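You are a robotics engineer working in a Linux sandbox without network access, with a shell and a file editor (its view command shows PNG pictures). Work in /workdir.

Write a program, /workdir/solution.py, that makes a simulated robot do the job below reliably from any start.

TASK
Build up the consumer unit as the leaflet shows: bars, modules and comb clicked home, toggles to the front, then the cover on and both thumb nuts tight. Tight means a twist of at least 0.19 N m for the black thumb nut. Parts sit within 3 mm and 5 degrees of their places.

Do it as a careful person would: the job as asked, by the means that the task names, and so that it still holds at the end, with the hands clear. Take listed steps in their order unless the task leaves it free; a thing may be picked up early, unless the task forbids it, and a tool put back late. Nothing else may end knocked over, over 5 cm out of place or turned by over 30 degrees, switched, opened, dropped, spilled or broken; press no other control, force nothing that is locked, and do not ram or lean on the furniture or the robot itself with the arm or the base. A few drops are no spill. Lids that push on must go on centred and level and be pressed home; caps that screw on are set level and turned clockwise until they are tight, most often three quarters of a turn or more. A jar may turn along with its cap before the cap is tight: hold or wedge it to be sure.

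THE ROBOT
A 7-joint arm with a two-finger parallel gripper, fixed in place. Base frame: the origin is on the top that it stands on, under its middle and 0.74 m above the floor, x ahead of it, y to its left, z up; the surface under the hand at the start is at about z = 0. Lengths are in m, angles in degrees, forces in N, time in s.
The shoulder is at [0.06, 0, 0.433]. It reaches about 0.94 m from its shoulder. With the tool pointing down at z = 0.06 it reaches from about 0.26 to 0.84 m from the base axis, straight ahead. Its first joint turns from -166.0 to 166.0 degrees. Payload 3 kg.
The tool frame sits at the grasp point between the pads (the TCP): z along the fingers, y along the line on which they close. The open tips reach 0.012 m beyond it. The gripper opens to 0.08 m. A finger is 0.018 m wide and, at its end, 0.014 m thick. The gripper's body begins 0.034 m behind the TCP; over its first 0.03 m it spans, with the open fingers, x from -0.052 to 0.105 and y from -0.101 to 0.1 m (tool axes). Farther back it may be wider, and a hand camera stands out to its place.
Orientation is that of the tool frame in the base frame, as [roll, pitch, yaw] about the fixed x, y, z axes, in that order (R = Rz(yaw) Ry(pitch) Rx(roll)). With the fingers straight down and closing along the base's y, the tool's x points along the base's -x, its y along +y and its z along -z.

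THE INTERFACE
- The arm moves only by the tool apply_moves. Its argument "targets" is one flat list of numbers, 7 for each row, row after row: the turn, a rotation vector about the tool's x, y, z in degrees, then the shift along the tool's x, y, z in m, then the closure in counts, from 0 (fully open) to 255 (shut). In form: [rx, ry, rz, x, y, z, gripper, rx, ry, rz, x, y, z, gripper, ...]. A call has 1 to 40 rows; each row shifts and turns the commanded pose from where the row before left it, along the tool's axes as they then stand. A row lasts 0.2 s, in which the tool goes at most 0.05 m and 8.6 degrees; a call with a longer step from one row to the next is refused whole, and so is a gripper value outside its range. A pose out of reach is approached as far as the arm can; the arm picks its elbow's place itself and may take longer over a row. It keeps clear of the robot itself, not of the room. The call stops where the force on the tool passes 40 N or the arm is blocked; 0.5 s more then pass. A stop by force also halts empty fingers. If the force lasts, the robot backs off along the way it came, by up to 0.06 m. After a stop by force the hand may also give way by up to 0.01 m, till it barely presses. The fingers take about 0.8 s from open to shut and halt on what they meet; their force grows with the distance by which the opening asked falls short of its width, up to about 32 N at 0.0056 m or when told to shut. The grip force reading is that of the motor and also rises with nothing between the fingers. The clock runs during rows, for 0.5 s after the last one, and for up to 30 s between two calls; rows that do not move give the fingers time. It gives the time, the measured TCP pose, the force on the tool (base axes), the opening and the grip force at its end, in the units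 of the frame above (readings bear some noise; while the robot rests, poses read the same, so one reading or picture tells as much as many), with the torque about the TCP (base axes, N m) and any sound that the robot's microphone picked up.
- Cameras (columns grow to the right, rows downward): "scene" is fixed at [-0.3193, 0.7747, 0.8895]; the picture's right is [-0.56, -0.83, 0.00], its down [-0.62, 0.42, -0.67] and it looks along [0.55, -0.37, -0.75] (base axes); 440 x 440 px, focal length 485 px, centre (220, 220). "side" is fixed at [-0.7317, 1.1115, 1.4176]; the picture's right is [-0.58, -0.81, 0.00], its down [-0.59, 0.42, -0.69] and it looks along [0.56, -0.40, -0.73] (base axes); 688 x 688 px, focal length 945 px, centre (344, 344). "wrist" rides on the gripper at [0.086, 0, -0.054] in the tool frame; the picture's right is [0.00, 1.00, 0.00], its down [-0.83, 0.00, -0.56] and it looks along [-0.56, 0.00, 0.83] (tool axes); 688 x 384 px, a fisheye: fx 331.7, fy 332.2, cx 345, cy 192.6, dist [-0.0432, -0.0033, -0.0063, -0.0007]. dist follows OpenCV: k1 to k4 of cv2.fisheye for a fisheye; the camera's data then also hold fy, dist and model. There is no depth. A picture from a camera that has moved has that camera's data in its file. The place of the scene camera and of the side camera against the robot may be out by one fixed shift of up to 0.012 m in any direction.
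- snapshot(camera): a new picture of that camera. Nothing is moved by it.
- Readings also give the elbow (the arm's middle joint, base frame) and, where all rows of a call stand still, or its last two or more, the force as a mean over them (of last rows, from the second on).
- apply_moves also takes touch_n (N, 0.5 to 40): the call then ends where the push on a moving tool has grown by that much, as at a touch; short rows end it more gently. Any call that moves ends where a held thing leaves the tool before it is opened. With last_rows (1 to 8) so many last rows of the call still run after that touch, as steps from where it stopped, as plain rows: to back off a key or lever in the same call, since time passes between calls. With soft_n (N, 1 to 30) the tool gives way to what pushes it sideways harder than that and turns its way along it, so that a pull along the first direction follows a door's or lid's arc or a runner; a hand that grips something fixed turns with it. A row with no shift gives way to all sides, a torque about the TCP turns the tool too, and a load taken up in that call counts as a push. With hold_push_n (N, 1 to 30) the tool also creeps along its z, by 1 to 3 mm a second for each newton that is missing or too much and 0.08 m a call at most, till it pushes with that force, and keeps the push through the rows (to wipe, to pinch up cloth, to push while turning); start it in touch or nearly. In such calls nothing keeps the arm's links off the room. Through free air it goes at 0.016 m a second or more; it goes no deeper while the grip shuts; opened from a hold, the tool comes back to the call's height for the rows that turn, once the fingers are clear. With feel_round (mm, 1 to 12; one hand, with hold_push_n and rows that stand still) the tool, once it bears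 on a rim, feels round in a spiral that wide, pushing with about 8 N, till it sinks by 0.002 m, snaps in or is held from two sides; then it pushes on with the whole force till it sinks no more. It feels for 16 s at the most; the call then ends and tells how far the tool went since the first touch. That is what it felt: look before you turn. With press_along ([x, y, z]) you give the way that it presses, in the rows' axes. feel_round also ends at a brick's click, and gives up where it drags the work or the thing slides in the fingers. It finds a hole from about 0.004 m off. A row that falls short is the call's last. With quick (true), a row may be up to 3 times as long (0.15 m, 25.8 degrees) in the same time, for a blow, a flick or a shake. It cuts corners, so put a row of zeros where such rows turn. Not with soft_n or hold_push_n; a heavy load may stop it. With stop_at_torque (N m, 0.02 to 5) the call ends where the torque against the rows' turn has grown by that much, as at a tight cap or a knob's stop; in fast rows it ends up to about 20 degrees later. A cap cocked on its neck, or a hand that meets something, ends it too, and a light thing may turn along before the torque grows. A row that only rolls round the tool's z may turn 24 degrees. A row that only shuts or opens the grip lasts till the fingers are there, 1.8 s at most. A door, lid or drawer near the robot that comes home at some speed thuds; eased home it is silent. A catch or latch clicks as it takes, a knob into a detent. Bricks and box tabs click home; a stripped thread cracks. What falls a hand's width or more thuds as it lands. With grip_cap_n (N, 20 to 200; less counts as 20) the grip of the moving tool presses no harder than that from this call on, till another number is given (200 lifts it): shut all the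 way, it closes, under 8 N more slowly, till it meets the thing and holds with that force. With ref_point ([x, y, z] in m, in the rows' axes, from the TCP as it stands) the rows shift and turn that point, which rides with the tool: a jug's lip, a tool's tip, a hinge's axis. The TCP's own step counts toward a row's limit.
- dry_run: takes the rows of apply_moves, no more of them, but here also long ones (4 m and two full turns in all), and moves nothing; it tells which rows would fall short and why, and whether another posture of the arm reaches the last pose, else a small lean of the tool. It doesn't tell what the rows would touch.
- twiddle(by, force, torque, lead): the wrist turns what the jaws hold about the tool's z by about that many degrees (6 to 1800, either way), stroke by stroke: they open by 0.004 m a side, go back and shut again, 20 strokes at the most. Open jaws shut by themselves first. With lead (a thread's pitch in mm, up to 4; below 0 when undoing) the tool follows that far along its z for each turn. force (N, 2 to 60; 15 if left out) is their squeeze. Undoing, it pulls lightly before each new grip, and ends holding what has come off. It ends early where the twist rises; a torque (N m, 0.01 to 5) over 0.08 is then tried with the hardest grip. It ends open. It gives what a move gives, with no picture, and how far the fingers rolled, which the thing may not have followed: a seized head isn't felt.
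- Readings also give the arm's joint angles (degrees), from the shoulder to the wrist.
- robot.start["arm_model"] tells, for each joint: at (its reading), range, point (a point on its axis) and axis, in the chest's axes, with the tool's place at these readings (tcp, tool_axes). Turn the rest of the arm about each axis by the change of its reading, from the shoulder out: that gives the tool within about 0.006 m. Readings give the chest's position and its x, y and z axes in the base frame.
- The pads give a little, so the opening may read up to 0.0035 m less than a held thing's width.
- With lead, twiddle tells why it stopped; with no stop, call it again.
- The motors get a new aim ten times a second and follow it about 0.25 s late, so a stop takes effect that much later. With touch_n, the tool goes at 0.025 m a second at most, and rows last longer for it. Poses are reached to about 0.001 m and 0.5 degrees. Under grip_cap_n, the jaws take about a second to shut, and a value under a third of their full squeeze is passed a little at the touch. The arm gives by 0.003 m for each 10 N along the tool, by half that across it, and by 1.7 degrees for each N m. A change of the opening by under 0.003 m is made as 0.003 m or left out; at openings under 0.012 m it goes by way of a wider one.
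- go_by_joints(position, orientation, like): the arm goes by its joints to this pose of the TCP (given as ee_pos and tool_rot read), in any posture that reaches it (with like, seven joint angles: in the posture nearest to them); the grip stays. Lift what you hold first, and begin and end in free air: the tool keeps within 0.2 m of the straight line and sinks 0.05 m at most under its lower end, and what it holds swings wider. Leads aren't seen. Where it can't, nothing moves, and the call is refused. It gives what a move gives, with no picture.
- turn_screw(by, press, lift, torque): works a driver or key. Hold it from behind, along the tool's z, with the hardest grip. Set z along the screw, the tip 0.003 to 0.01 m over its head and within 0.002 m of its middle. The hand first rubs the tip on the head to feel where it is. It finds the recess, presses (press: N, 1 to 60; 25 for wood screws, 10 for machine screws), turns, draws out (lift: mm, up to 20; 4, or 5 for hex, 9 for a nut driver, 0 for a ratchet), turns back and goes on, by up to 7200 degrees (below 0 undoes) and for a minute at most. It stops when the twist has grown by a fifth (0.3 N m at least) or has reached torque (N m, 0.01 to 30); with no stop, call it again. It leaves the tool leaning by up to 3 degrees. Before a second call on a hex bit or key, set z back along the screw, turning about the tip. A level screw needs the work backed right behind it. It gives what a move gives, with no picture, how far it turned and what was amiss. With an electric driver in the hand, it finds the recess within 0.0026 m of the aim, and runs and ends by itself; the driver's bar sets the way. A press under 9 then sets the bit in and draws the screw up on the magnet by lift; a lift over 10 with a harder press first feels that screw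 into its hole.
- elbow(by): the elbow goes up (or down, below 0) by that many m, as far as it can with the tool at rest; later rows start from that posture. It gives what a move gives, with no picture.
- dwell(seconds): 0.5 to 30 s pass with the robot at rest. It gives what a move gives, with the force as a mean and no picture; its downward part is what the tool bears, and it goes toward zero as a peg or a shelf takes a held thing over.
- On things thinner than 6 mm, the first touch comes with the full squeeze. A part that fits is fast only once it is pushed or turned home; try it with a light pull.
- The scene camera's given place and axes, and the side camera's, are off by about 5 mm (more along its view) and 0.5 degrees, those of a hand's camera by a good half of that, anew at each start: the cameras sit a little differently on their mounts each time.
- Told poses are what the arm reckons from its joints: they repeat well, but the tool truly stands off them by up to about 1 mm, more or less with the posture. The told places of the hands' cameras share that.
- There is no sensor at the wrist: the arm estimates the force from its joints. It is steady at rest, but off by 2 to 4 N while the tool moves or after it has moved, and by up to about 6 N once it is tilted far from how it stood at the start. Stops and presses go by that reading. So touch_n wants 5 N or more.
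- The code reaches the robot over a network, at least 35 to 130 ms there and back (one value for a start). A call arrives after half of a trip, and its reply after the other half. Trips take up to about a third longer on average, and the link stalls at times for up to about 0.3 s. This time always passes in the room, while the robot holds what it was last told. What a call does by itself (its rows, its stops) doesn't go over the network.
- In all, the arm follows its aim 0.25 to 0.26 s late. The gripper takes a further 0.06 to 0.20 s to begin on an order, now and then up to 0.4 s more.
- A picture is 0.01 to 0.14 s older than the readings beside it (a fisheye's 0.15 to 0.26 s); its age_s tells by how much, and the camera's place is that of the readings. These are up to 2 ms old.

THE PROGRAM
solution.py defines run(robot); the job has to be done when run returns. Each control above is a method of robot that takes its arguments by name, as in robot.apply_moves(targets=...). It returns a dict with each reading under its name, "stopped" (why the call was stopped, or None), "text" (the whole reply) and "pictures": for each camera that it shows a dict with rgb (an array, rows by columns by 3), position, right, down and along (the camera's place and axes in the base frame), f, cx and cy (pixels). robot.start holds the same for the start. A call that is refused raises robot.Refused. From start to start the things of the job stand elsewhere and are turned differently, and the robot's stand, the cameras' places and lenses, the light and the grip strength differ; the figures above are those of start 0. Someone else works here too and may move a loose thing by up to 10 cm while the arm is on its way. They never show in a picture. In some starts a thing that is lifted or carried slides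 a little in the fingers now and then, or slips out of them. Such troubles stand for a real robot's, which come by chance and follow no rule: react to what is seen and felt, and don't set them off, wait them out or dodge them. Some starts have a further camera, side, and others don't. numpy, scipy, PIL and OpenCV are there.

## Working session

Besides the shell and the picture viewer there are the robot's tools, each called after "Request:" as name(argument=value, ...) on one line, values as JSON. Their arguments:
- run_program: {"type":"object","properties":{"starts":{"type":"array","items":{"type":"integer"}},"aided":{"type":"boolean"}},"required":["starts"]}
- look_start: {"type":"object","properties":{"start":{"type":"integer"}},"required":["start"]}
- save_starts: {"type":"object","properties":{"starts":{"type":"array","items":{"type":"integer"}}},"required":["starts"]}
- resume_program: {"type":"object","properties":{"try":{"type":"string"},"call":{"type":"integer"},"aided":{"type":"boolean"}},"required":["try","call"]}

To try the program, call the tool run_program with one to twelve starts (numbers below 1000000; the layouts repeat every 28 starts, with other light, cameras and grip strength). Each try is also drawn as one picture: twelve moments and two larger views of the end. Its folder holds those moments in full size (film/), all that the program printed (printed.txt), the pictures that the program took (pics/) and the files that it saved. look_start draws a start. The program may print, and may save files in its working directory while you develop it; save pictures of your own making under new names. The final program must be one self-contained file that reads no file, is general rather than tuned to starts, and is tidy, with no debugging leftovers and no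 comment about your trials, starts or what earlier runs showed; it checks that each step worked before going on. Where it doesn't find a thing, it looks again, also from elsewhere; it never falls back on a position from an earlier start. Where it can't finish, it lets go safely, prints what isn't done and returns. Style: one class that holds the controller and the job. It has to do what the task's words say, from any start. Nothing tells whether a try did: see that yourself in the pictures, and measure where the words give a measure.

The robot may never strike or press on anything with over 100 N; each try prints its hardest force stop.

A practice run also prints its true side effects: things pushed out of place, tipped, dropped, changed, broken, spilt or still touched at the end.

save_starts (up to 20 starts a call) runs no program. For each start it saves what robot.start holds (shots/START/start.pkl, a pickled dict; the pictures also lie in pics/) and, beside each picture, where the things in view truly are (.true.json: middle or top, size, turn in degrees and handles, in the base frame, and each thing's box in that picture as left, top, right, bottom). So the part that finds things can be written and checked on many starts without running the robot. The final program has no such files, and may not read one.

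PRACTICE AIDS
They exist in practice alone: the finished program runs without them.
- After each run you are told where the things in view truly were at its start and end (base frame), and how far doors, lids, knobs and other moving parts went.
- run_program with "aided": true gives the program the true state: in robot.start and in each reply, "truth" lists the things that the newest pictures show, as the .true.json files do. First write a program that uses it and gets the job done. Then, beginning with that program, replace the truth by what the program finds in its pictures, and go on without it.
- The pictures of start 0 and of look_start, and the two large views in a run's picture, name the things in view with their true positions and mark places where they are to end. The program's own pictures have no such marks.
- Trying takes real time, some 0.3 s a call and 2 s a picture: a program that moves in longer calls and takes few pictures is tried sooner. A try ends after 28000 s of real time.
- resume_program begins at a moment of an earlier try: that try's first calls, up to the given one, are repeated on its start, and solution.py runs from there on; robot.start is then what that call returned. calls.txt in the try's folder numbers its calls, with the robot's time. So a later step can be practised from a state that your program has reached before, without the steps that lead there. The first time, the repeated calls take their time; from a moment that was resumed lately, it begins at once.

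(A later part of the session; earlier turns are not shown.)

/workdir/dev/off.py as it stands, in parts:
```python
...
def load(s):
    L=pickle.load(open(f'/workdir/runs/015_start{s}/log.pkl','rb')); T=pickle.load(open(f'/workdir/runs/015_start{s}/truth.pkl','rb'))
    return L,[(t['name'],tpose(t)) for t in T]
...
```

View /workdir/start0/pics/000_side.png

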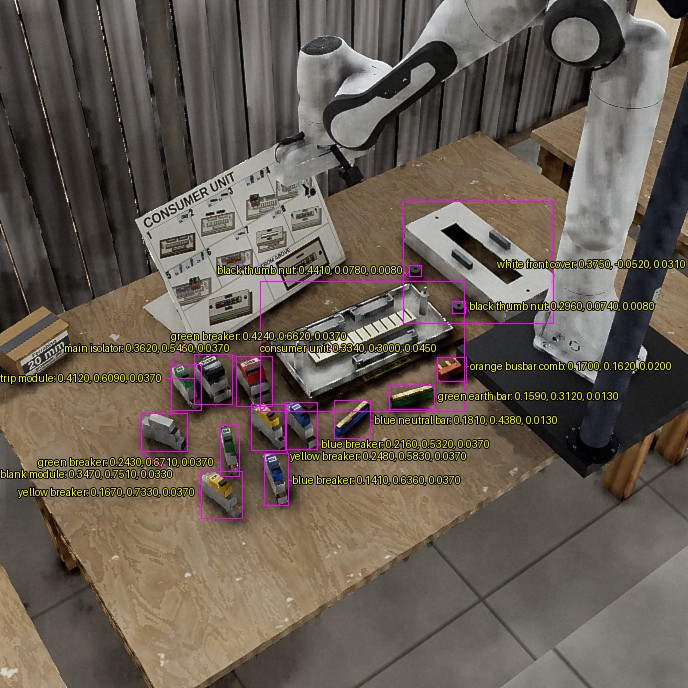

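```bash
cd /workdir; ls shots | head -50; ls runs; cat dev/kin.py | head -80; python3 - <<'E'
import json,glob
for s in (0,19):
    f=glob.glob(f'shots/{s}/pics/*side.true.json')+glob.glob(f'shots/{s}/pics/*scene.true.json')
    d=json.load(open(f[0]))
    d=d if isinstance(d,list) else d.get('things',d)
    for t in d: print({k:v for k,v in t.items() if k not in('box','px')})
    break
E
```

```text
0
1
10
11
12
13
14
15
16
17
18
19
2
20
21
22
23
24
25
26
27
28
29
3
4
5
6
7
8
9
002_start1
004_start0
005_start4
006_start0
007_start12
008_start12
009_start12
010_start12
011_start12
012_start12
013_start12
014_start0
014_start19
015_start0
015_start1
015_start2
015_start3
015_start4
015_start5
015_start6
015_start7
015_start8
015_start9
import numpy as np,pickle
from scipy.spatial.transform import Rotation as Rot
class Arm:
    def __init__(s,start):
        m=start['arm_model']; s.at=np.array(m['at']); s.rng=np.array(m['range']); c=np.array(start['chest position'])
        s.pt=np.array(m['point'])+c; s.ax=np.array(m['axis']); s.ax/=np.linalg.norm(s.ax,axis=1)[:,None]
        s.tcp=np.array(m['tcp'])+c; s.T=np.array(m['tool_axes']).T
    def fk(s,q):
        R=np.eye(3); t=np.zeros(3); P=[];A=[]
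        Qs=Rot.from_rotvec(s.ax*np.radians(q-s.at)[:,None]).as_matrix()
        for i in range(7):
            P.append(R@s.pt[i]+t); A.append(R@s.ax[i]); Q=Qs[i]
            t=t+R@(s.pt[i]-Q@s.pt[i]); R=R@Q
        return R@s.tcp+t,R@s.T,np.array(P),np.array(A)
    def ik(s,p,R,q0,it=100):
        q=np.array(q0,float)
        for _ in range(it):
            x,Q,P,A=s.fk(q); e=np.r_[p-x,0.3*Rot.from_matrix(R@Q.T).as_rotvec()]
            if np.linalg.norm(e)<1e-4: break
            J=np.vstack([np.cross(A,x-P).T,0.3*A.T]); w=np.ones(7)
            for k in range(3):
                Jw=J*w; dq=w*(Jw.T@np.linalg.solve(Jw@Jw.T+1e-4*np.eye(6),e))
                hit=((q<=s.rng[:,0])&(dq<0))|((q>=s.rng[:,1])&(dq>0))
                if not hit.any(): break
                w[hit]=0
            dq=np.degrees(dq); dq*=min(1,10/np.abs(dq).max()); q=np.clip(q+dq,s.rng[:,0],s.rng[:,1])
        return q,np.linalg.norm(e)
{'name': 'consumer unit', 'centre': [0.334, 0.3, 0.045], 'size': [0.37, 0.2, 0.089], 'yaw': -94.0, 'tilt': 0, 'foot_top_z': [0.0, 0.089]}
{'name': 'white front cover', 'centre': [0.375, -0.052, 0.031], 'size': [0.34, 0.16, 0.062], 'yaw': 1.0, 'tilt': 0, 'foot_top_z': [0.0, 0.062], 'handles': [[0.375, -0.107, 0.054], [0.374, 0.003, 0.054]]}
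{'name': 'main isolator', 'centre': [0.362, 0.546, 0.037], 'size': [0.038, 0.082, 0.073], 'yaw': -98.0, 'tilt': 0, 'foot_top_z': [0.0, 0.073]}
{'name': 'trip module', 'centre': [0.412, 0.609, 0.037], 'size': [0.038, 0.082, 0.073], 'yaw': -92.0, 'tilt': 0, 'foot_top_z': [0.0, 0.073]}
{'name': 'blue breaker', 'centre': [0.216, 0.532, 0.037], 'size': [0.018, 0.082, 0.073], 'yaw': -91.0, 'tilt': 0, 'foot_top_z': [0.0, 0.073]}
{'name': 'blue breaker', 'centre': [0.141, 0.636, 0.037], 'size': [0.018, 0.082, 0.073], 'yaw': -105.0, 'tilt': 0, 'foot_top_z': [0.0, 0.073]}
{'name': 'yellow breaker', 'centre': [0.248, 0.583, 0.037], 'size': [0.018, 0.082, 0.073], 'yaw': -84.0, 'tilt': 0, 'foot_top_z': [0.0, 0.073]}
{'name': 'green breaker', 'centre': [0.243, 0.671, 0.037], 'size': [0.018, 0.082, 0.073], 'yaw': -110.0, 'tilt': 0, 'foot_top_z': [0.0, 0.073]}
{'name': 'yellow breaker', 'centre': [0.167, 0.733, 0.037], 'size': [0.018, 0.082, 0.073], 'yaw': -77.0, 'tilt': 0, 'foot_top_z': [0.0, 0.073]}
{'name': 'green breaker', 'centre': [0.424, 0.662, 0.037], 'size': [0.018, 0.082, 0.073], 'yaw': -92.0, 'tilt': 0, 'foot_top_z': [0.0, 0.073]}
{'name': 'blank module', 'centre': [0.347, 0.751, 0.033], 'size': [0.018, 0.082, 0.065], 'yaw': -59.0, 'tilt': 0, 'foot_top_z': [0.0, 0.065]}
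{'name': 'blue neutral bar', 'centre': [0.181, 0.438, 0.013], 'size': [0.09, 0.014, 0.026], 'yaw': -76.0, 'tilt': 0, 'foot_top_z': [0.0, 0.026]}
{'name': 'green earth bar', 'centre': [0.159, 0.312, 0.013], 'size': [0.09, 0.014, 0.026], 'yaw': -105.0, 'tilt': 0, 'foot_top_z': [0.0, 0.026]}
{'name': 'orange busbar comb', 'centre': [0.17, 0.162, 0.02], 'size': [0.14, 0.027, 0.04], 'yaw': -95.0, 'tilt': 0, 'foot_top_z': [0.0, 0.04]}
{'name': 'black thumb nut', 'centre': [0.296, 0.074, 0.008], 'size': [0.026, 0.025, 0.016], 'yaw': -91.0, 'tilt': 0, 'foot_top_z': [0.0, 0.016]}
{'name': 'black thumb nut', 'centre': [0.441, 0.078, 0.008], 'size': [0.026, 0.025, 0.016], 'yaw': -78.0, 'tilt': 0, 'foot_top_z': [0.0, 0.016]}
```

```bash
cd /workdir; for r in 011 012 013; do echo == $r; ls runs/${r}_start12; cut -c1-230 runs/${r}_start12/printed.txt | tail -45; done; tail -30 runs/013_start12/calls.txt | cut -c1-200
```

```text
== 011
calls.txt
film
film.png
log.pkl
pics
printed.txt
solution.py
ee_pos: [0.3617, -0.1662, 0.0902]
tool_rot: [-180.0, -0.5, -160.7]
wrist_force: [1.7, -1.2, 0.4]
mean force: [1.57, -1.12, 0.53]
torque: [-0.11, 0.29, 0.05]
finger_gap: 0.038
grasp_force: 0.1
joint angles: [-117.4, -69.7, 116.7, 151.6, 103.2, 59.5, -107.0]
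elbow: [0.2683, 0.2409, 0.508]
chest position: [0.0001, 0.0, 0.433]
chest axes: [[1.0, 0.0, 0.0], [0.0, 1.0, 0.0], [0.0, 0.0, 1.0]]
fingers rolled: 259.0
strokes: 5
stopped: the twist at the wrist rose to the torque asked for
{'stopped': 'the twist at the wrist rose to the torque asked for', 'time_s': 539.8, 'ee_pos': [0.3617, -0.1662, 0.0902], 'tool_rot': [-180.0, -0.5, -160.7], 'wrist_force': [1.7, -1.2, 0.4], 'mean force': [1.57, -1.12, 0.53], 'torq
time_s: 555.5
ee_pos: [0.3615, -0.1663, 0.0898]
tool_rot: [-180.0, -0.4, -153.2]
wrist_force: [-0.2, -1.5, 1.3]
mean force: [-0.41, -1.5, 1.23]
torque: [-0.11, -0.12, 0.06]
finger_gap: 0.0396
grasp_force: 0.2
joint angles: [-117.6, -69.5, 116.8, 151.7, 103.4, 59.3, -114.7]
elbow: [0.2679, 0.2399, 0.509]
chest position: [0.0001, 0.0, 0.433]
chest axes: [[1.0, 0.0, 0.0], [0.0, 1.0, 0.0], [0.0, 0.0, 1.0]]
fingers rolled: 52.0
strokes: 2
stopped: the twist at the wrist rose to the torque asked for
{'stopped': 'the twist at the wrist rose to the torque asked for', 'time_s': 555.5, 'ee_pos': [0.3615, -0.1663, 0.0898], 'tool_rot': [-180.0, -0.4, -153.2], 'wrist_force': [-0.2, -1.5, 1.3], 'mean force': [-0.41, -1.5, 1.23], 'tor
time_s: 564.6
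ee_pos: [0.3616, -0.1665, 0.0896]
tool_rot: [-179.9, -0.1, 116.6]
wrist_force: [0.4, -1.2, 0.3]
mean force: [0.18, -1.29, 0.15]
torque: [0.02, -0.06, 0.22]
finger_gap: 0.0385
grasp_force: 0.2
joint angles: [-122.7, -61.3, 119.3, 151.2, 100.5, 51.1, -26.5]
elbow: [0.281, 0.2109, 0.5499]
chest position: [0.0001, 0.0, 0.433]
chest axes: [[1.0, 0.0, 0.0], [0.0, 1.0, 0.0], [0.0, 0.0, 1.0]]
fingers rolled: 90.0
strokes: 2
== 012
calls.txt
film
film.png
pics
printed.txt
solution.py
free 112.9 [-0.09, 0.26, 0.1] 0.0385 0.1 [-125.0, -43.0] None
free 108.7 [0.26, 0.34, -0.03] 0.0385 0.0 [-125.0, -43.0] None
free 105.0 [0.01, 0.07, 0.25] 0.0385 0.1 [-125.0, -43.0] None
free 100.8 [-0.04, -0.06, 0.16] 0.0385 0.0 [-125.0, -43.0] None
shut 100.8 [-0.04, -0.09, 0.04] 0.0242 35.5 [-125.0, -43.0] None
held 99.7 [-0.3, 0.07, 0.6] 0.0242 36.4 [-125.0, -43.0] None
held 97.5 [-0.26, 0.24, 0.4] 0.0242 36.2 [-125.0, -45.0] None
held 95.4 [-0.05, -0.09, 0.52] 0.0242 35.8 [-125.0, -47.0] None
held 93.4 [-0.1, -0.18, 0.43] 0.0242 35.9 [-125.0, -48.0] None
held 91.5 [-0.04, 0.14, 0.3] 0.0242 36.8 [-125.0, -50.0] None
held 89.7 [-0.02, 0.21, 0.77] 0.0244 36.2 [-125.0, -51.0] None
held 87.5 [0.09, 0.26, 0.76] 0.0246 35.4 [-125.0, -52.0] None
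held 85.6 [0.01, 0.14, 0.45] 0.0247 35.6 [-125.0, -52.0] None
held 83.6 [0.03, 0.44, 0.44] 0.0248 36.3 [-125.0, -52.0] None
held 81.4 [-0.02, 0.16, 0.5] 0.025 36.2 [-125.0, -53.0] None
   ! {'stopped': 'stopped in row 2: the torque grew by the amount asked; the commanded pose is now the measured one'}
stop 79.4 [-0.16, 0.25, -0.04] 0.0251 35.7 [-125.0, -53.0] None
stopped in row 2: the torque grew by the amount asked; the commanded pose is now the measured one
open 79.4 [-0.18, 0.19, 0.11] 0.0401 0.1 [-125.0, -53.0] None
0.3 None 90.0
tw -10.2 [-0.2, 0.2, 0.17] 0.04 0.0 [-125.0, -53.0] None
0.35 None 90.0
tw 19.5 [0.01, 0.09, -0.02] 0.0395 0.0 [-125.0, -53.0] None
== 013
calls.txt
film
film.png
pics
printed.txt
solution.py
0.09 the twist at the wrist rose to the torque asked for 234.0 4 [-135.0, -125.0, -19.0] None 532.0
0.1 the twist at the wrist rose to the torque asked for 2.0 2 [-135.0, -125.0, -20.0] None 544.4
0.15 the twist at the wrist rose to the torque asked for 2.0 2 [-135.0, -125.0, -24.0] None 556.9
0.15 the twist at the wrist rose to the torque asked for 1.0 2 [-135.0, -125.0, -26.0] None 569.2
0.2 the twist at the wrist rose to the torque asked for 2.0 2 [-135.0, -125.0, -30.0] None 581.7
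0.2 the twist at the wrist rose to the torque asked for 1.0 2 [-135.0, -125.0, -31.0] None 594.1
0.25 the twist at the wrist rose to the torque asked for 1.0 2 [-135.0, -125.0, -40.0] None 606.5
0.25 the twist at the wrist rose to the torque asked for 1.0 2 [-135.0, -125.0, -42.0] None 619.1
0.3 the twist at the wrist rose to the torque asked for 1.0 2 [-135.0, -125.0, -43.0] None 631.2
0.3 the twist at the wrist rose to the torque asked for 1.0 2 [-135.0, -125.0, -46.0] None 643.5
0.35 the twist at the wrist rose to the torque asked for 1.0 2 [-135.0, -125.0, -48.0] None 655.5
0.4 the twist at the wrist rose to the torque asked for 1.0 2 [-135.0, -125.0, -51.0] None 667.4
0.5 None 180.0 3 [-135.0, -125.0, -60.0] None 686.6
0.7 None 180.0 3 [-135.0, -125.0, -66.0] None 705.4
283 496.6 s snapshot
284 497.4 s apply_moves
285 532.0 s twiddle
286 532.1 s snapshot
287 544.4 s twiddle
288 544.4 s snapshot
289 556.9 s twiddle
290 556.9 s snapshot
291 569.2 s twiddle
292 569.3 s snapshot
293 581.7 s twiddle
294 581.8 s snapshot
295 594.1 s twiddle
296 594.2 s snapshot
297 606.5 s twiddle
298 606.5 s snapshot
299 619.1 s twiddle
300 619.2 s snapshot
301 631.2 s twiddle
302 631.3 s snapshot
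303 643.5 s twiddle
304 643.5 s snapshot
305 655.5 s twiddle
306 655.5 s snapshot
307 667.4 s twiddle
308 667.4 s snapshot
309 686.6 s twiddle
310 686.6 s snapshot
311 705.4 s twiddle
312 705.5 s snapshot
```

```bash
cd /workdir; for r in 009 010 011 013; do echo == $r; cut -c1-200 runs/${r}_start12/solution.py; done; cut -c1-200 runs/010_start12/printed.txt | tail -60; cut -c1-200 runs/009_start12/printed.txt | tail -30
```

```text
== 009
import sys
sys.path.insert(0,'/workdir/dev')
from exp import *
def run(robot):
    x=X(robot); x.mount,x.unit,x.placed,H,x.T0=pickle.load(open('/workdir/runs/008_start12/state.pkl','rb')); x.g=255; x.placed=x.placed[:-1]
    sh=cover_shape(); goal=goal_(0,0,30)@pose(axes=turn(180))
    A=x.unit@shifted(goal,[0,0,.11])@inv(H); x.go(A); x.look('high')
    H,U=x.align(sh,H,goal,.032,3,spread=(2,.5,2,1,1,.5))
    robot.snapshot(camera='scene')
    z=lambda:six(inv(U@goal)@x.tool()@H)
    x.go(shifted(x.tool(),[0,0,-.036]),step=.002,touch_n=6); x.st('touch'); print('  rel',z()); x.look('down')
    if z()[2]>5:
        x.call([[0]*6+[x.g]]*8,hold_push_n=10,feel_round=4); x.st('feel'); print('  rel',z()); print(x.last['text'])
    x.call([[0]*6+[x.g]]*5,hold_push_n=10); x.st('press'); print('  rel',z())
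    x.leave(sh,goal,.012)
    x.up(.2); x.go(tool_down(apply(x.unit,[0,-.03,.2]),bearing(x.unit[:3,1]))); x.look('cover on')
    nut=nut_shape(); G=G_([0,0,14],0)
    t=x.truth('black thumb nut',1); t[:3,:3]=np.eye(3)
    H=x.pick(nut,t,G,.026)
    goal=pose([.15,0,.089],x.unit[:3,:3].T)
    x.go(tool_down(apply(x.unit,[.15,0,.2]),0)); x.go(tool_down(apply(x.unit,[.15,0,.15]),0)); x.look('nut high')
    H,U=x.align(nut,H,goal,.006,2,spread=(2,.5,2,1,1,.01))
    z=lambda:six(inv(U@goal)@x.tool()@H)
    x.go(shifted(x.tool(),[0,0,-.022]),step=.002,touch_n=6); x.st('touch'); print('  rel',z()); x.look('down')
    robot.snapshot(camera='scene')
    for k in range(3):
        x.last=robot.twiddle(by=720,force=15,torque=.25,lead=1.0); print(x.last['text']); print(z()); x.look('tw')
    x.g=128; x.up(.13); x.look('after'); x.up(.2)
    x.save()
== 010
import sys
sys.path.insert(0,'/workdir/dev')
from exp import *
def run(robot):
    x=X(robot); x.mount,x.unit,x.placed,H,x.T0=pickle.load(open('/workdir/runs/008_start12/state.pkl','rb')); x.g=0; x.placed=x.placed[:-1]
    x.placed.append((cover_shape(),goal_(0,0,30.5)))
    nut=nut_shape(); G=G_([0,0,14],46)
    t=x.truth('black thumb nut',1); t[:3,:3]=np.eye(3)
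    H=x.pick(nut,t,G,.026)
    goal=pose([.15,0,.089],x.unit[:3,:3].T)
    x.go(tool_down(apply(x.unit,[.15,0,.2]),46)); x.go(tool_down(apply(x.unit,[.15,0,.15]),46)); x.look('nut high')
    H,U=x.align(nut,H,goal,.006,2,spread=(2,.5,2,1,1,.01))
    z=lambda:six(inv(U@goal)@x.tool()@H)
    x.go(shifted(x.tool(),[0,0,-.022]),step=.002,touch_n=6); x.st('touch'); print('  rel',z()); x.look('down')
    robot.snapshot(camera='scene')
    for k in range(3):
        x.last=robot.twiddle(by=720,force=15,torque=.25,lead=1.0); print(x.last['text']); print(z()); x.look('tw')
    x.g=128; x.up(.13); x.look('after'); x.up(.2)
    x.save()
== 011
import sys
sys.path.insert(0,'/workdir/dev')
from exp import *
def run(robot):
    x=X(robot); x.mount,x.unit,x.placed,H,x.T0=pickle.load(open('/workdir/runs/008_start12/state.pkl','rb')); x.g=128
    x.go(tool_down(apply(x.unit,[.15,0,.091]),-134))
    for k in range(2):
        x.last=robot.twiddle(by=720,force=15,torque=.25,lead=1.0); print(x.last['text']); print({k:v for k,v in x.last.items() if k not in('text','truth')}); x.look('tw')
    x.last=robot.twiddle(by=90,force=15,torque=.4,lead=1.0); print(x.last['text']); x.look('tw')
    x.g=128; x.up(.13); x.look('after'); x.up(.2)
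    x.save()
== 013
import sys
sys.path.insert(0,'/workdir/dev')
from exp import *
def run(robot):
    x=X(robot); x.mount,x.unit,x.placed,H,x.T0=pickle.load(open('/workdir/runs/008_start12/state.pkl','rb')); x.g=128
    def t(n):
        r=robot.snapshot(camera='wrist'); print(n,x.last['stopped'],x.last['fingers rolled'],x.last['strokes'],[t['yaw'] for t in r['truth'] if 'nut' in t['name'] or t['name']=='consumer unit'],x.last
    x.go(tool_down(apply(x.unit,[.15,0,.091]),-134))
    for tq,by in ((.09,720),(.1,180),(.15,180),(.15,180),(.2,180),(.2,180),(.25,180),(.25,180),(.3,180),(.3,180),(.35,180),(.4,180),(.5,180),(.7,180)):
        x.last=robot.twiddle(by=by,force=30,torque=tq,lead=1.0); t(tq)
pick [ 350.97 -278.23    0.      0.     -0.      0.01] 0.4
gripped pos [ 351.  -278.4   13.8] F [0.4, -1.1, 0.3] M [-0.03, 0.06, 0.38] gap 0.0242 gf 36.0 t 346.5
lifted pos [ 350.4 -277.3  200.9] F [-0.8, 0.6, 0.6] M [-0.33, -0.17, -0.26] gap 0.0242 gf 35.3 t 348.1
 inhand [  1.84   0.12 -14.61  -0.    -0.17 -46.02] 0.43 unit [ 0.16 -0.02 -0.05 -0.03  0.01 -0.13] 0.57 err [ 1.63  0.98 -1.36 -0.04 -0.11 -0.09]
 inhand [  2.74   0.29 -14.93   0.1   -0.45 -46.04] 0.47 unit [-0.18 -0.89 -0.33 -0.04  0.01  0.01] 0.58 err [ 0.53  0.27  0.61  0.15 -0.32  0.25]
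touch pos [ 360.2 -168.1  102.4] F [1.3, -1.4, 0.7] M [-0.1, 0.18, 0.07] gap 0.0242 gf 36.1 t 355.8
  rel [ 0.64 -0.13 -1.19  0.15 -0.32  0.25]
time_s: 397.1
ee_pos: [0.3616, -0.1662, 0.1]
tool_rot: [-179.8, 0.3, 45.6]
wrist_force: [2.2, -1.2, 1.9]
mean force: [2.1, -1.25, 1.91]
torque: [-0.05, 0.28, 0.13]
finger_gap: 0.0384
grasp_force: 0.0
joint angles: [-123.4, -57.1, 118.6, 151.9, 97.1, 48.0, 45.2]
elbow: [0.2779, 0.2002, 0.572]
chest position: [0.0001, 0.0, 0.433]
chest axes: [[1.0, 0.0, 0.0], [0.0, 1.0, 0.0], [0.0, 0.0, 1.0]]
fingers rolled: 720.0
strokes: 5
[ -1.43  -2.58  -3.57   1.08   0.58 179.55]
time_s: 446.7
ee_pos: [0.3618, -0.1668, 0.0964]
tool_rot: [-179.1, 0.4, 45.2]
wrist_force: [2.3, -1.1, 0.6]
mean force: [2.19, -1.28, -0.32]
torque: [-0.13, 0.26, 0.23]
finger_gap: 0.0384
grasp_force: 0.1
joint angles: [-124.0, -57.7, 119.0, 151.4, 96.7, 48.7, 45.8]
elbow: [0.281, 0.1992, 0.568]
chest position: [0.0001, 0.0, 0.433]
chest axes: [[1.0, 0.0, 0.0], [0.0, 1.0, 0.0], [0.0, 0.0, 1.0]]
fingers rolled: 720.0
strokes: 5
[ -1.39  -3.06  -7.17   1.97  -0.08 179.14]
time_s: 496.6
ee_pos: [0.3615, -0.1667, 0.0947]
tool_rot: [-178.9, 0.3, 45.4]
wrist_force: [0.7, -2.2, 1.0]
mean force: [0.91, -2.11, 0.66]
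torque: [0.11, -0.12, 0.03]
finger_gap: 0.0384
grasp_force: 0.0
joint angles: [-124.1, -58.2, 119.1, 151.2, 96.9, 49.2, 45.5]
elbow: [0.282, 0.1991, 0.5649]
chest position: [0.0001, 0.0, 0.433]
chest axes: [[1.0, 0.0, 0.0], [0.0, 1.0, 0.0], [0.0, 0.0, 1.0]]
fingers rolled: 720.0
strokes: 5
[ -1.7   -2.91  -8.87   2.09  -0.41 179.34]
finger_gap: 0.0
grasp_force: 28.2
joint angles: [-114.6, -71.8, 114.2, 152.9, 103.4, 62.6, -87.0]
elbow: [0.2581, 0.251, 0.5]
chest position: [0.0001, 0.0, 0.433]
chest axes: [[1.0, 0.0, 0.0], [0.0, 1.0, 0.0], [0.0, 0.0, 1.0]]
stops so far: 1, the hardest at 68 N
fingers rolled: 0.0
strokes: 0
stopped: the jaws are shut, and hold nothing
[ 0.83  0.18 -0.19 -0.36 -0.15  0.13]
time_s: 362.0
ee_pos: [0.3621, -0.1657, 0.1013]
tool_rot: [-179.7, 0.1, -179.9]
wrist_force: [0.4, -1.4, -1.1]
mean force: [0.39, -1.44, -1.21]
torque: [-0.02, -0.04, 0.33]
finger_gap: 0.0
grasp_force: 27.6
joint angles: [-114.6, -71.8, 114.2, 152.9, 103.4, 62.6, -87.0]
elbow: [0.2581, 0.251, 0.5]
chest position: [0.0001, 0.0, 0.433]
chest axes: [[1.0, 0.0, 0.0], [0.0, 1.0, 0.0], [0.0, 0.0, 1.0]]
stops so far: 1, the hardest at 68 N
fingers rolled: 0.0
strokes: 0
stopped: the jaws are shut, and hold nothing
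[ 0.83  0.18 -0.19 -0.36 -0.15  0.13]
   ! {'stops so far': '1, the hardest at 68 N'}
   ! {'stops so far': '1, the hardest at 68 N'}
```

```bash
cd /workdir; cut -c1-260 runs/014_start19/solution.py; cut -c1-330 runs/014_start19/printed.txt | head -60; grep -n "heard\|snap" runs/008_start12/printed.txt | head; cut -c1-170 runs/008_start12/printed.txt | head -50
```

```text
import sys
sys.path.insert(0,'/workdir/dev')
from exp import *
exec(open('/workdir/dev/p3_path.py').read())
def run(robot):
    x=X(robot)
    def go(T):
        rows=rows_along([x.tool()]+arc(x.tool(),T),0)
        for i in range(0,len(rows),40): x.call(rows[i:i+40])
    x.up(.36); truth={}
    for az,h in [(a,-90) for a in (105,75,45,15,-15,-45,-75)]+[(a,90) for a in (-105,-75,-45,-15,15,45)]:
        go(from_polar(.45,az,.36,h))
        r=robot.snapshot(camera='wrist'); x.log.append(dict(name='survey',pic=r['pictures']['wrist'],read={k:v for k,v in x.last.items() if k!='pictures'},truth=r.get('truth')))
        print(az,h,x.last['joint angles'])
    x.save()
105 -90 [77.1, -12.6, 27.9, 142.5, 7.6, 49.0, 84.6]
75 -90 [59.2, -11.5, 15.6, 142.4, 4.5, 48.8, 86.1]
45 -90 [45.7, -11.4, -0.7, 142.7, -0.3, 48.5, 90.4]
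15 -90 [28.2, -11.6, -13.1, 142.6, -3.6, 48.8, 92.6]
-15 -90 [13.4, -12.8, -28.4, 142.6, -7.4, 49.0, 95.4]
-45 -90 [-3.0, -15.6, -41.6, 142.7, -13.6, 49.6, 100.8]
-75 -90 [-20.9, -18.6, -53.5, 141.8, -19.2, 51.1, 104.0]
-105 90 [-22.2, -55.0, -74.6, 138.1, -55.3, 73.5, -49.3]
-75 90 [6.9, -50.0, -75.1, 138.2, -52.4, 70.0, -51.1]
-45 90 [34.2, -45.6, -73.8, 139.2, -48.8, 66.5, -53.9]
-15 90 [61.8, -41.1, -72.8, 139.7, -44.6, 62.9, -57.1]
15 90 [89.0, -35.3, -70.9, 140.2, -39.5, 59.5, -60.6]
45 90 [115.0, -29.9, -68.1, 140.5, -33.0, 56.7, -65.1]
11:   ! {'heard': 'snap'}
24:   ! {'heard': 'snap'}
37:   ! {'heard': 'snap'}
50:   ! {'heard': 'snap'}
63:   ! {'heard': 'snap'}
76:   ! {'heard': 'snap'}
89:   ! {'heard': 'snap'}
102:   ! {'heard': 'snap'}
115:   ! {'heard': 'snap'}
128:   ! {'heard': 'snap'}
unit [ 466.45  -59.13    0.     -0.     -0.   -134.3 ] 0.5365834618072366 mount [ 0.18  0.7  -1.39  0.21  0.24  0.05]
== blue neutral bar
pick [ 348.72  189.17    0.     -0.     -0.   -111.82] 0.56
gripped pos [349.4 188.8  16.1] F [2.1, 0.1, -0.6] M [-0.12, 0.35, 0.09] gap 0.0134 gf 35.3 t 24.6
lifted pos [349.2 188.1 199.9] F [0.9, -2.2, -1.2] M [0.1, -0.08, -0.08] gap 0.0134 gf 35.7 t 26.4
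 inhand [  -0.85    0.18  -14.51    0.62    0.22 -179.95] 0.53 unit [-0.03  0.06  0.53 -0.03  0.05  0.06] 0.51 err [ 1.08  0.75  0.83 -0.01  0.54  0.09]
 inhand [  -0.86    0.36  -14.52    0.84    0.16 -179.98] 0.55 unit [ 0.13 -0.15  0.05 -0.04  0.05  0.03] 0.53 err [ 0.89  0.65  1.13  0.24  0.19 -0.41]
   ! {'stopped': "stopped in row 7: the force on the tool changed by as much as was asked; the commanded pose now lies on the row's line, as far along as the tool got"}
touch pos [551.9 -58.1  47.4] F [1.1, -0.4, 1.2] M [-0.12, 0.43, 0.04] gap 0.0134 gf 35.9 t 35.3
  rel [ 0.37  0.31  2.83  0.24  0.29 -0.41]
   ! {'heard': 'snap'}
press pos [551.8 -58.2  46.1] F [-9.5, 0.5, 25.9] M [-0.18, 0.48, 0.0] gap 0.0134 gf 36.3 t 37.5
  rel [ 0.51  0.29  1.53  0.14  0.29 -0.31]
 seated [-0.57  0.02  0.86  0.36  0.57 -0.07] 0.63
== green earth bar
pick [ 396.56   70.06    0.     -0.      0.   -146.79] 0.57
gripped pos [396.3  70.6  16.7] F [0.3, -1.9, 3.0] M [0.12, 0.13, 0.23] gap 0.0134 gf 36.1 t 48.7
lifted pos [395.7  71.1 199.6] F [2.4, -1.3, -0.2] M [0.03, 0.41, -0.14] gap 0.0134 gf 35.9 t 50.3
 inhand [  -0.91    0.25  -15.69   -0.47   -0.57 -179.88] 0.42 unit [ 0.29 -0.45  0.1  -0.04  0.02 -0.  ] 0.56 err [ 1.48  0.9   1.18  0.7  -0.62 -0.08]
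 inhand [  -1.46    0.24  -15.84   -1.2    -0.17 -179.78] 0.44 unit [ 0.09 -0.86 -0.14 -0.14  0.08 -0.23] 0.54 err [ 0.52 -0.11 -0.48 -0.25 -0.15  0.45]
   ! {'stopped': "stopped in row 7: the force on the tool changed by as much as was asked; the commanded pose now lies on the row's line, as far along as the tool got"}
touch pos [ 467.9 -143.2   48.1] F [1.6, -1.9, 0.9] M [0.02, 0.12, -0.03] gap 0.0134 gf 36.1 t 59.0
  rel [ 0.07  0.41  2.62 -0.25 -0.25  0.55]
   ! {'heard': 'snap'}
press pos [ 467.3 -143.5   46.8] F [-5.7, 2.7, 23.7] M [-0.13, 0.17, -0.03] gap 0.0134 gf 36.5 t 61.2
  rel [ 0.7   0.25  1.32 -0.05 -0.25  0.55]
 seated [ 0.42 -0.24  0.91 -0.28 -0.44  0.34] 0.5
== main isolator
pick [ 693.14   62.21   -0.     -0.      0.   -153.03] 0.6
gripped pos [692.5  62.2  60. ] F [1.4, -1.4, 1.0] M [0.03, 0.31, 0.09] gap 0.0448 gf 36.1 t 74.7
lifted pos [692.2  61.9 200.1] F [1.7, -1.2, -1.4] M [-0.02, 0.14, 0.02] gap 0.0448 gf 36.2 t 76.0
 inhand [  0.54   0.31 -60.58   0.44   0.06 179.93] 0.52 unit [-0.4   0.1   0.95 -0.    0.01 -0.06] 0.59 err [-0.67  0.56 -1.34  0.15 -0.19  0.09]
 inhand [  0.63  -0.07 -60.62   0.35   0.18 179.89] 0.54 unit [ 0.27 -0.11 -0.08 -0.02 -0.03 -0.12] 0.59 err [-0.84  0.77  0.61  0.24 -0.09  0.11]
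   ! {'stopped': "stopped in row 9: the force on the tool changed by as much as was asked; the commanded pose now lies on the row's line, as far along as the tool got"}
touch pos [529.5   5.2  90.9] F [1.2, 0.3, 0.3] M [0.01, 0.09, 0.03] gap 0.0448 gf 35.9 t 82.5
  rel [-1.17  0.28  5.41  0.24  0.01  0.11]
   ! {'heard': 'snap'}
press pos [529.5   4.9  84.9] F [-6.4, 0.3, 23.5] M [0.42, 0.36, 0.37] gap 0.0448 gf 35.8 t 84.7
  rel [-0.96  0.39 -0.59  0.14  0.01  0.01]
 seated [-0.68  0.19 -0.5   0.29 -0.05  0.26] 0.62
== trip module
pick [ 749.82  133.67    0.      0.     -0.   -128.76] 0.67
gripped pos [749.  133.2  59.6] F [1.6, -0.8, 1.2] M [-0.17, 0.0, -0.04] gap 0.0448 gf 36.0 t 96.5
lifted pos [749.6 132.5 199.6] F [0.4, -2.1, -0.8] M [-0.03, 0.14, -0.11] gap 0.0448 gf 35.7 t 98.0
 inhand [ -2.12   0.4  -60.38   0.57  -0.27 179.65] 0.66 unit [ 0.04  0.16 -0.67 -0.01 -0.01 -0.08] 0.58 err [ 1.76 -0.03 -0.7  -0.27 -0.36 -0.08]
 inhand [ -1.96   0.36 -60.34   0.44  -0.26 179.59] 0.66 unit [-0.07 -0.08  0.03 -0.04 -0.05 -0.08] 0.59 err [ 0.75  0.01 -0.43  0.17 -0.03 -0.63]
   ! {'stopped': "stopped in row 8: the force on the tool changed by as much as was asked; the commanded pose now lies on the row's line, as far along as the tool got"}
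touch pos [502.7 -22.3  90.2] F [0.3, 0.0, 1.4] M [-0.14, 0.15, 0.14] gap 0.0448 gf 36.0 t 105.2
  rel [ 0.07  0.16  4.86  0.17  0.07 -0.63]
   ! {'heard': 'snap'}
```

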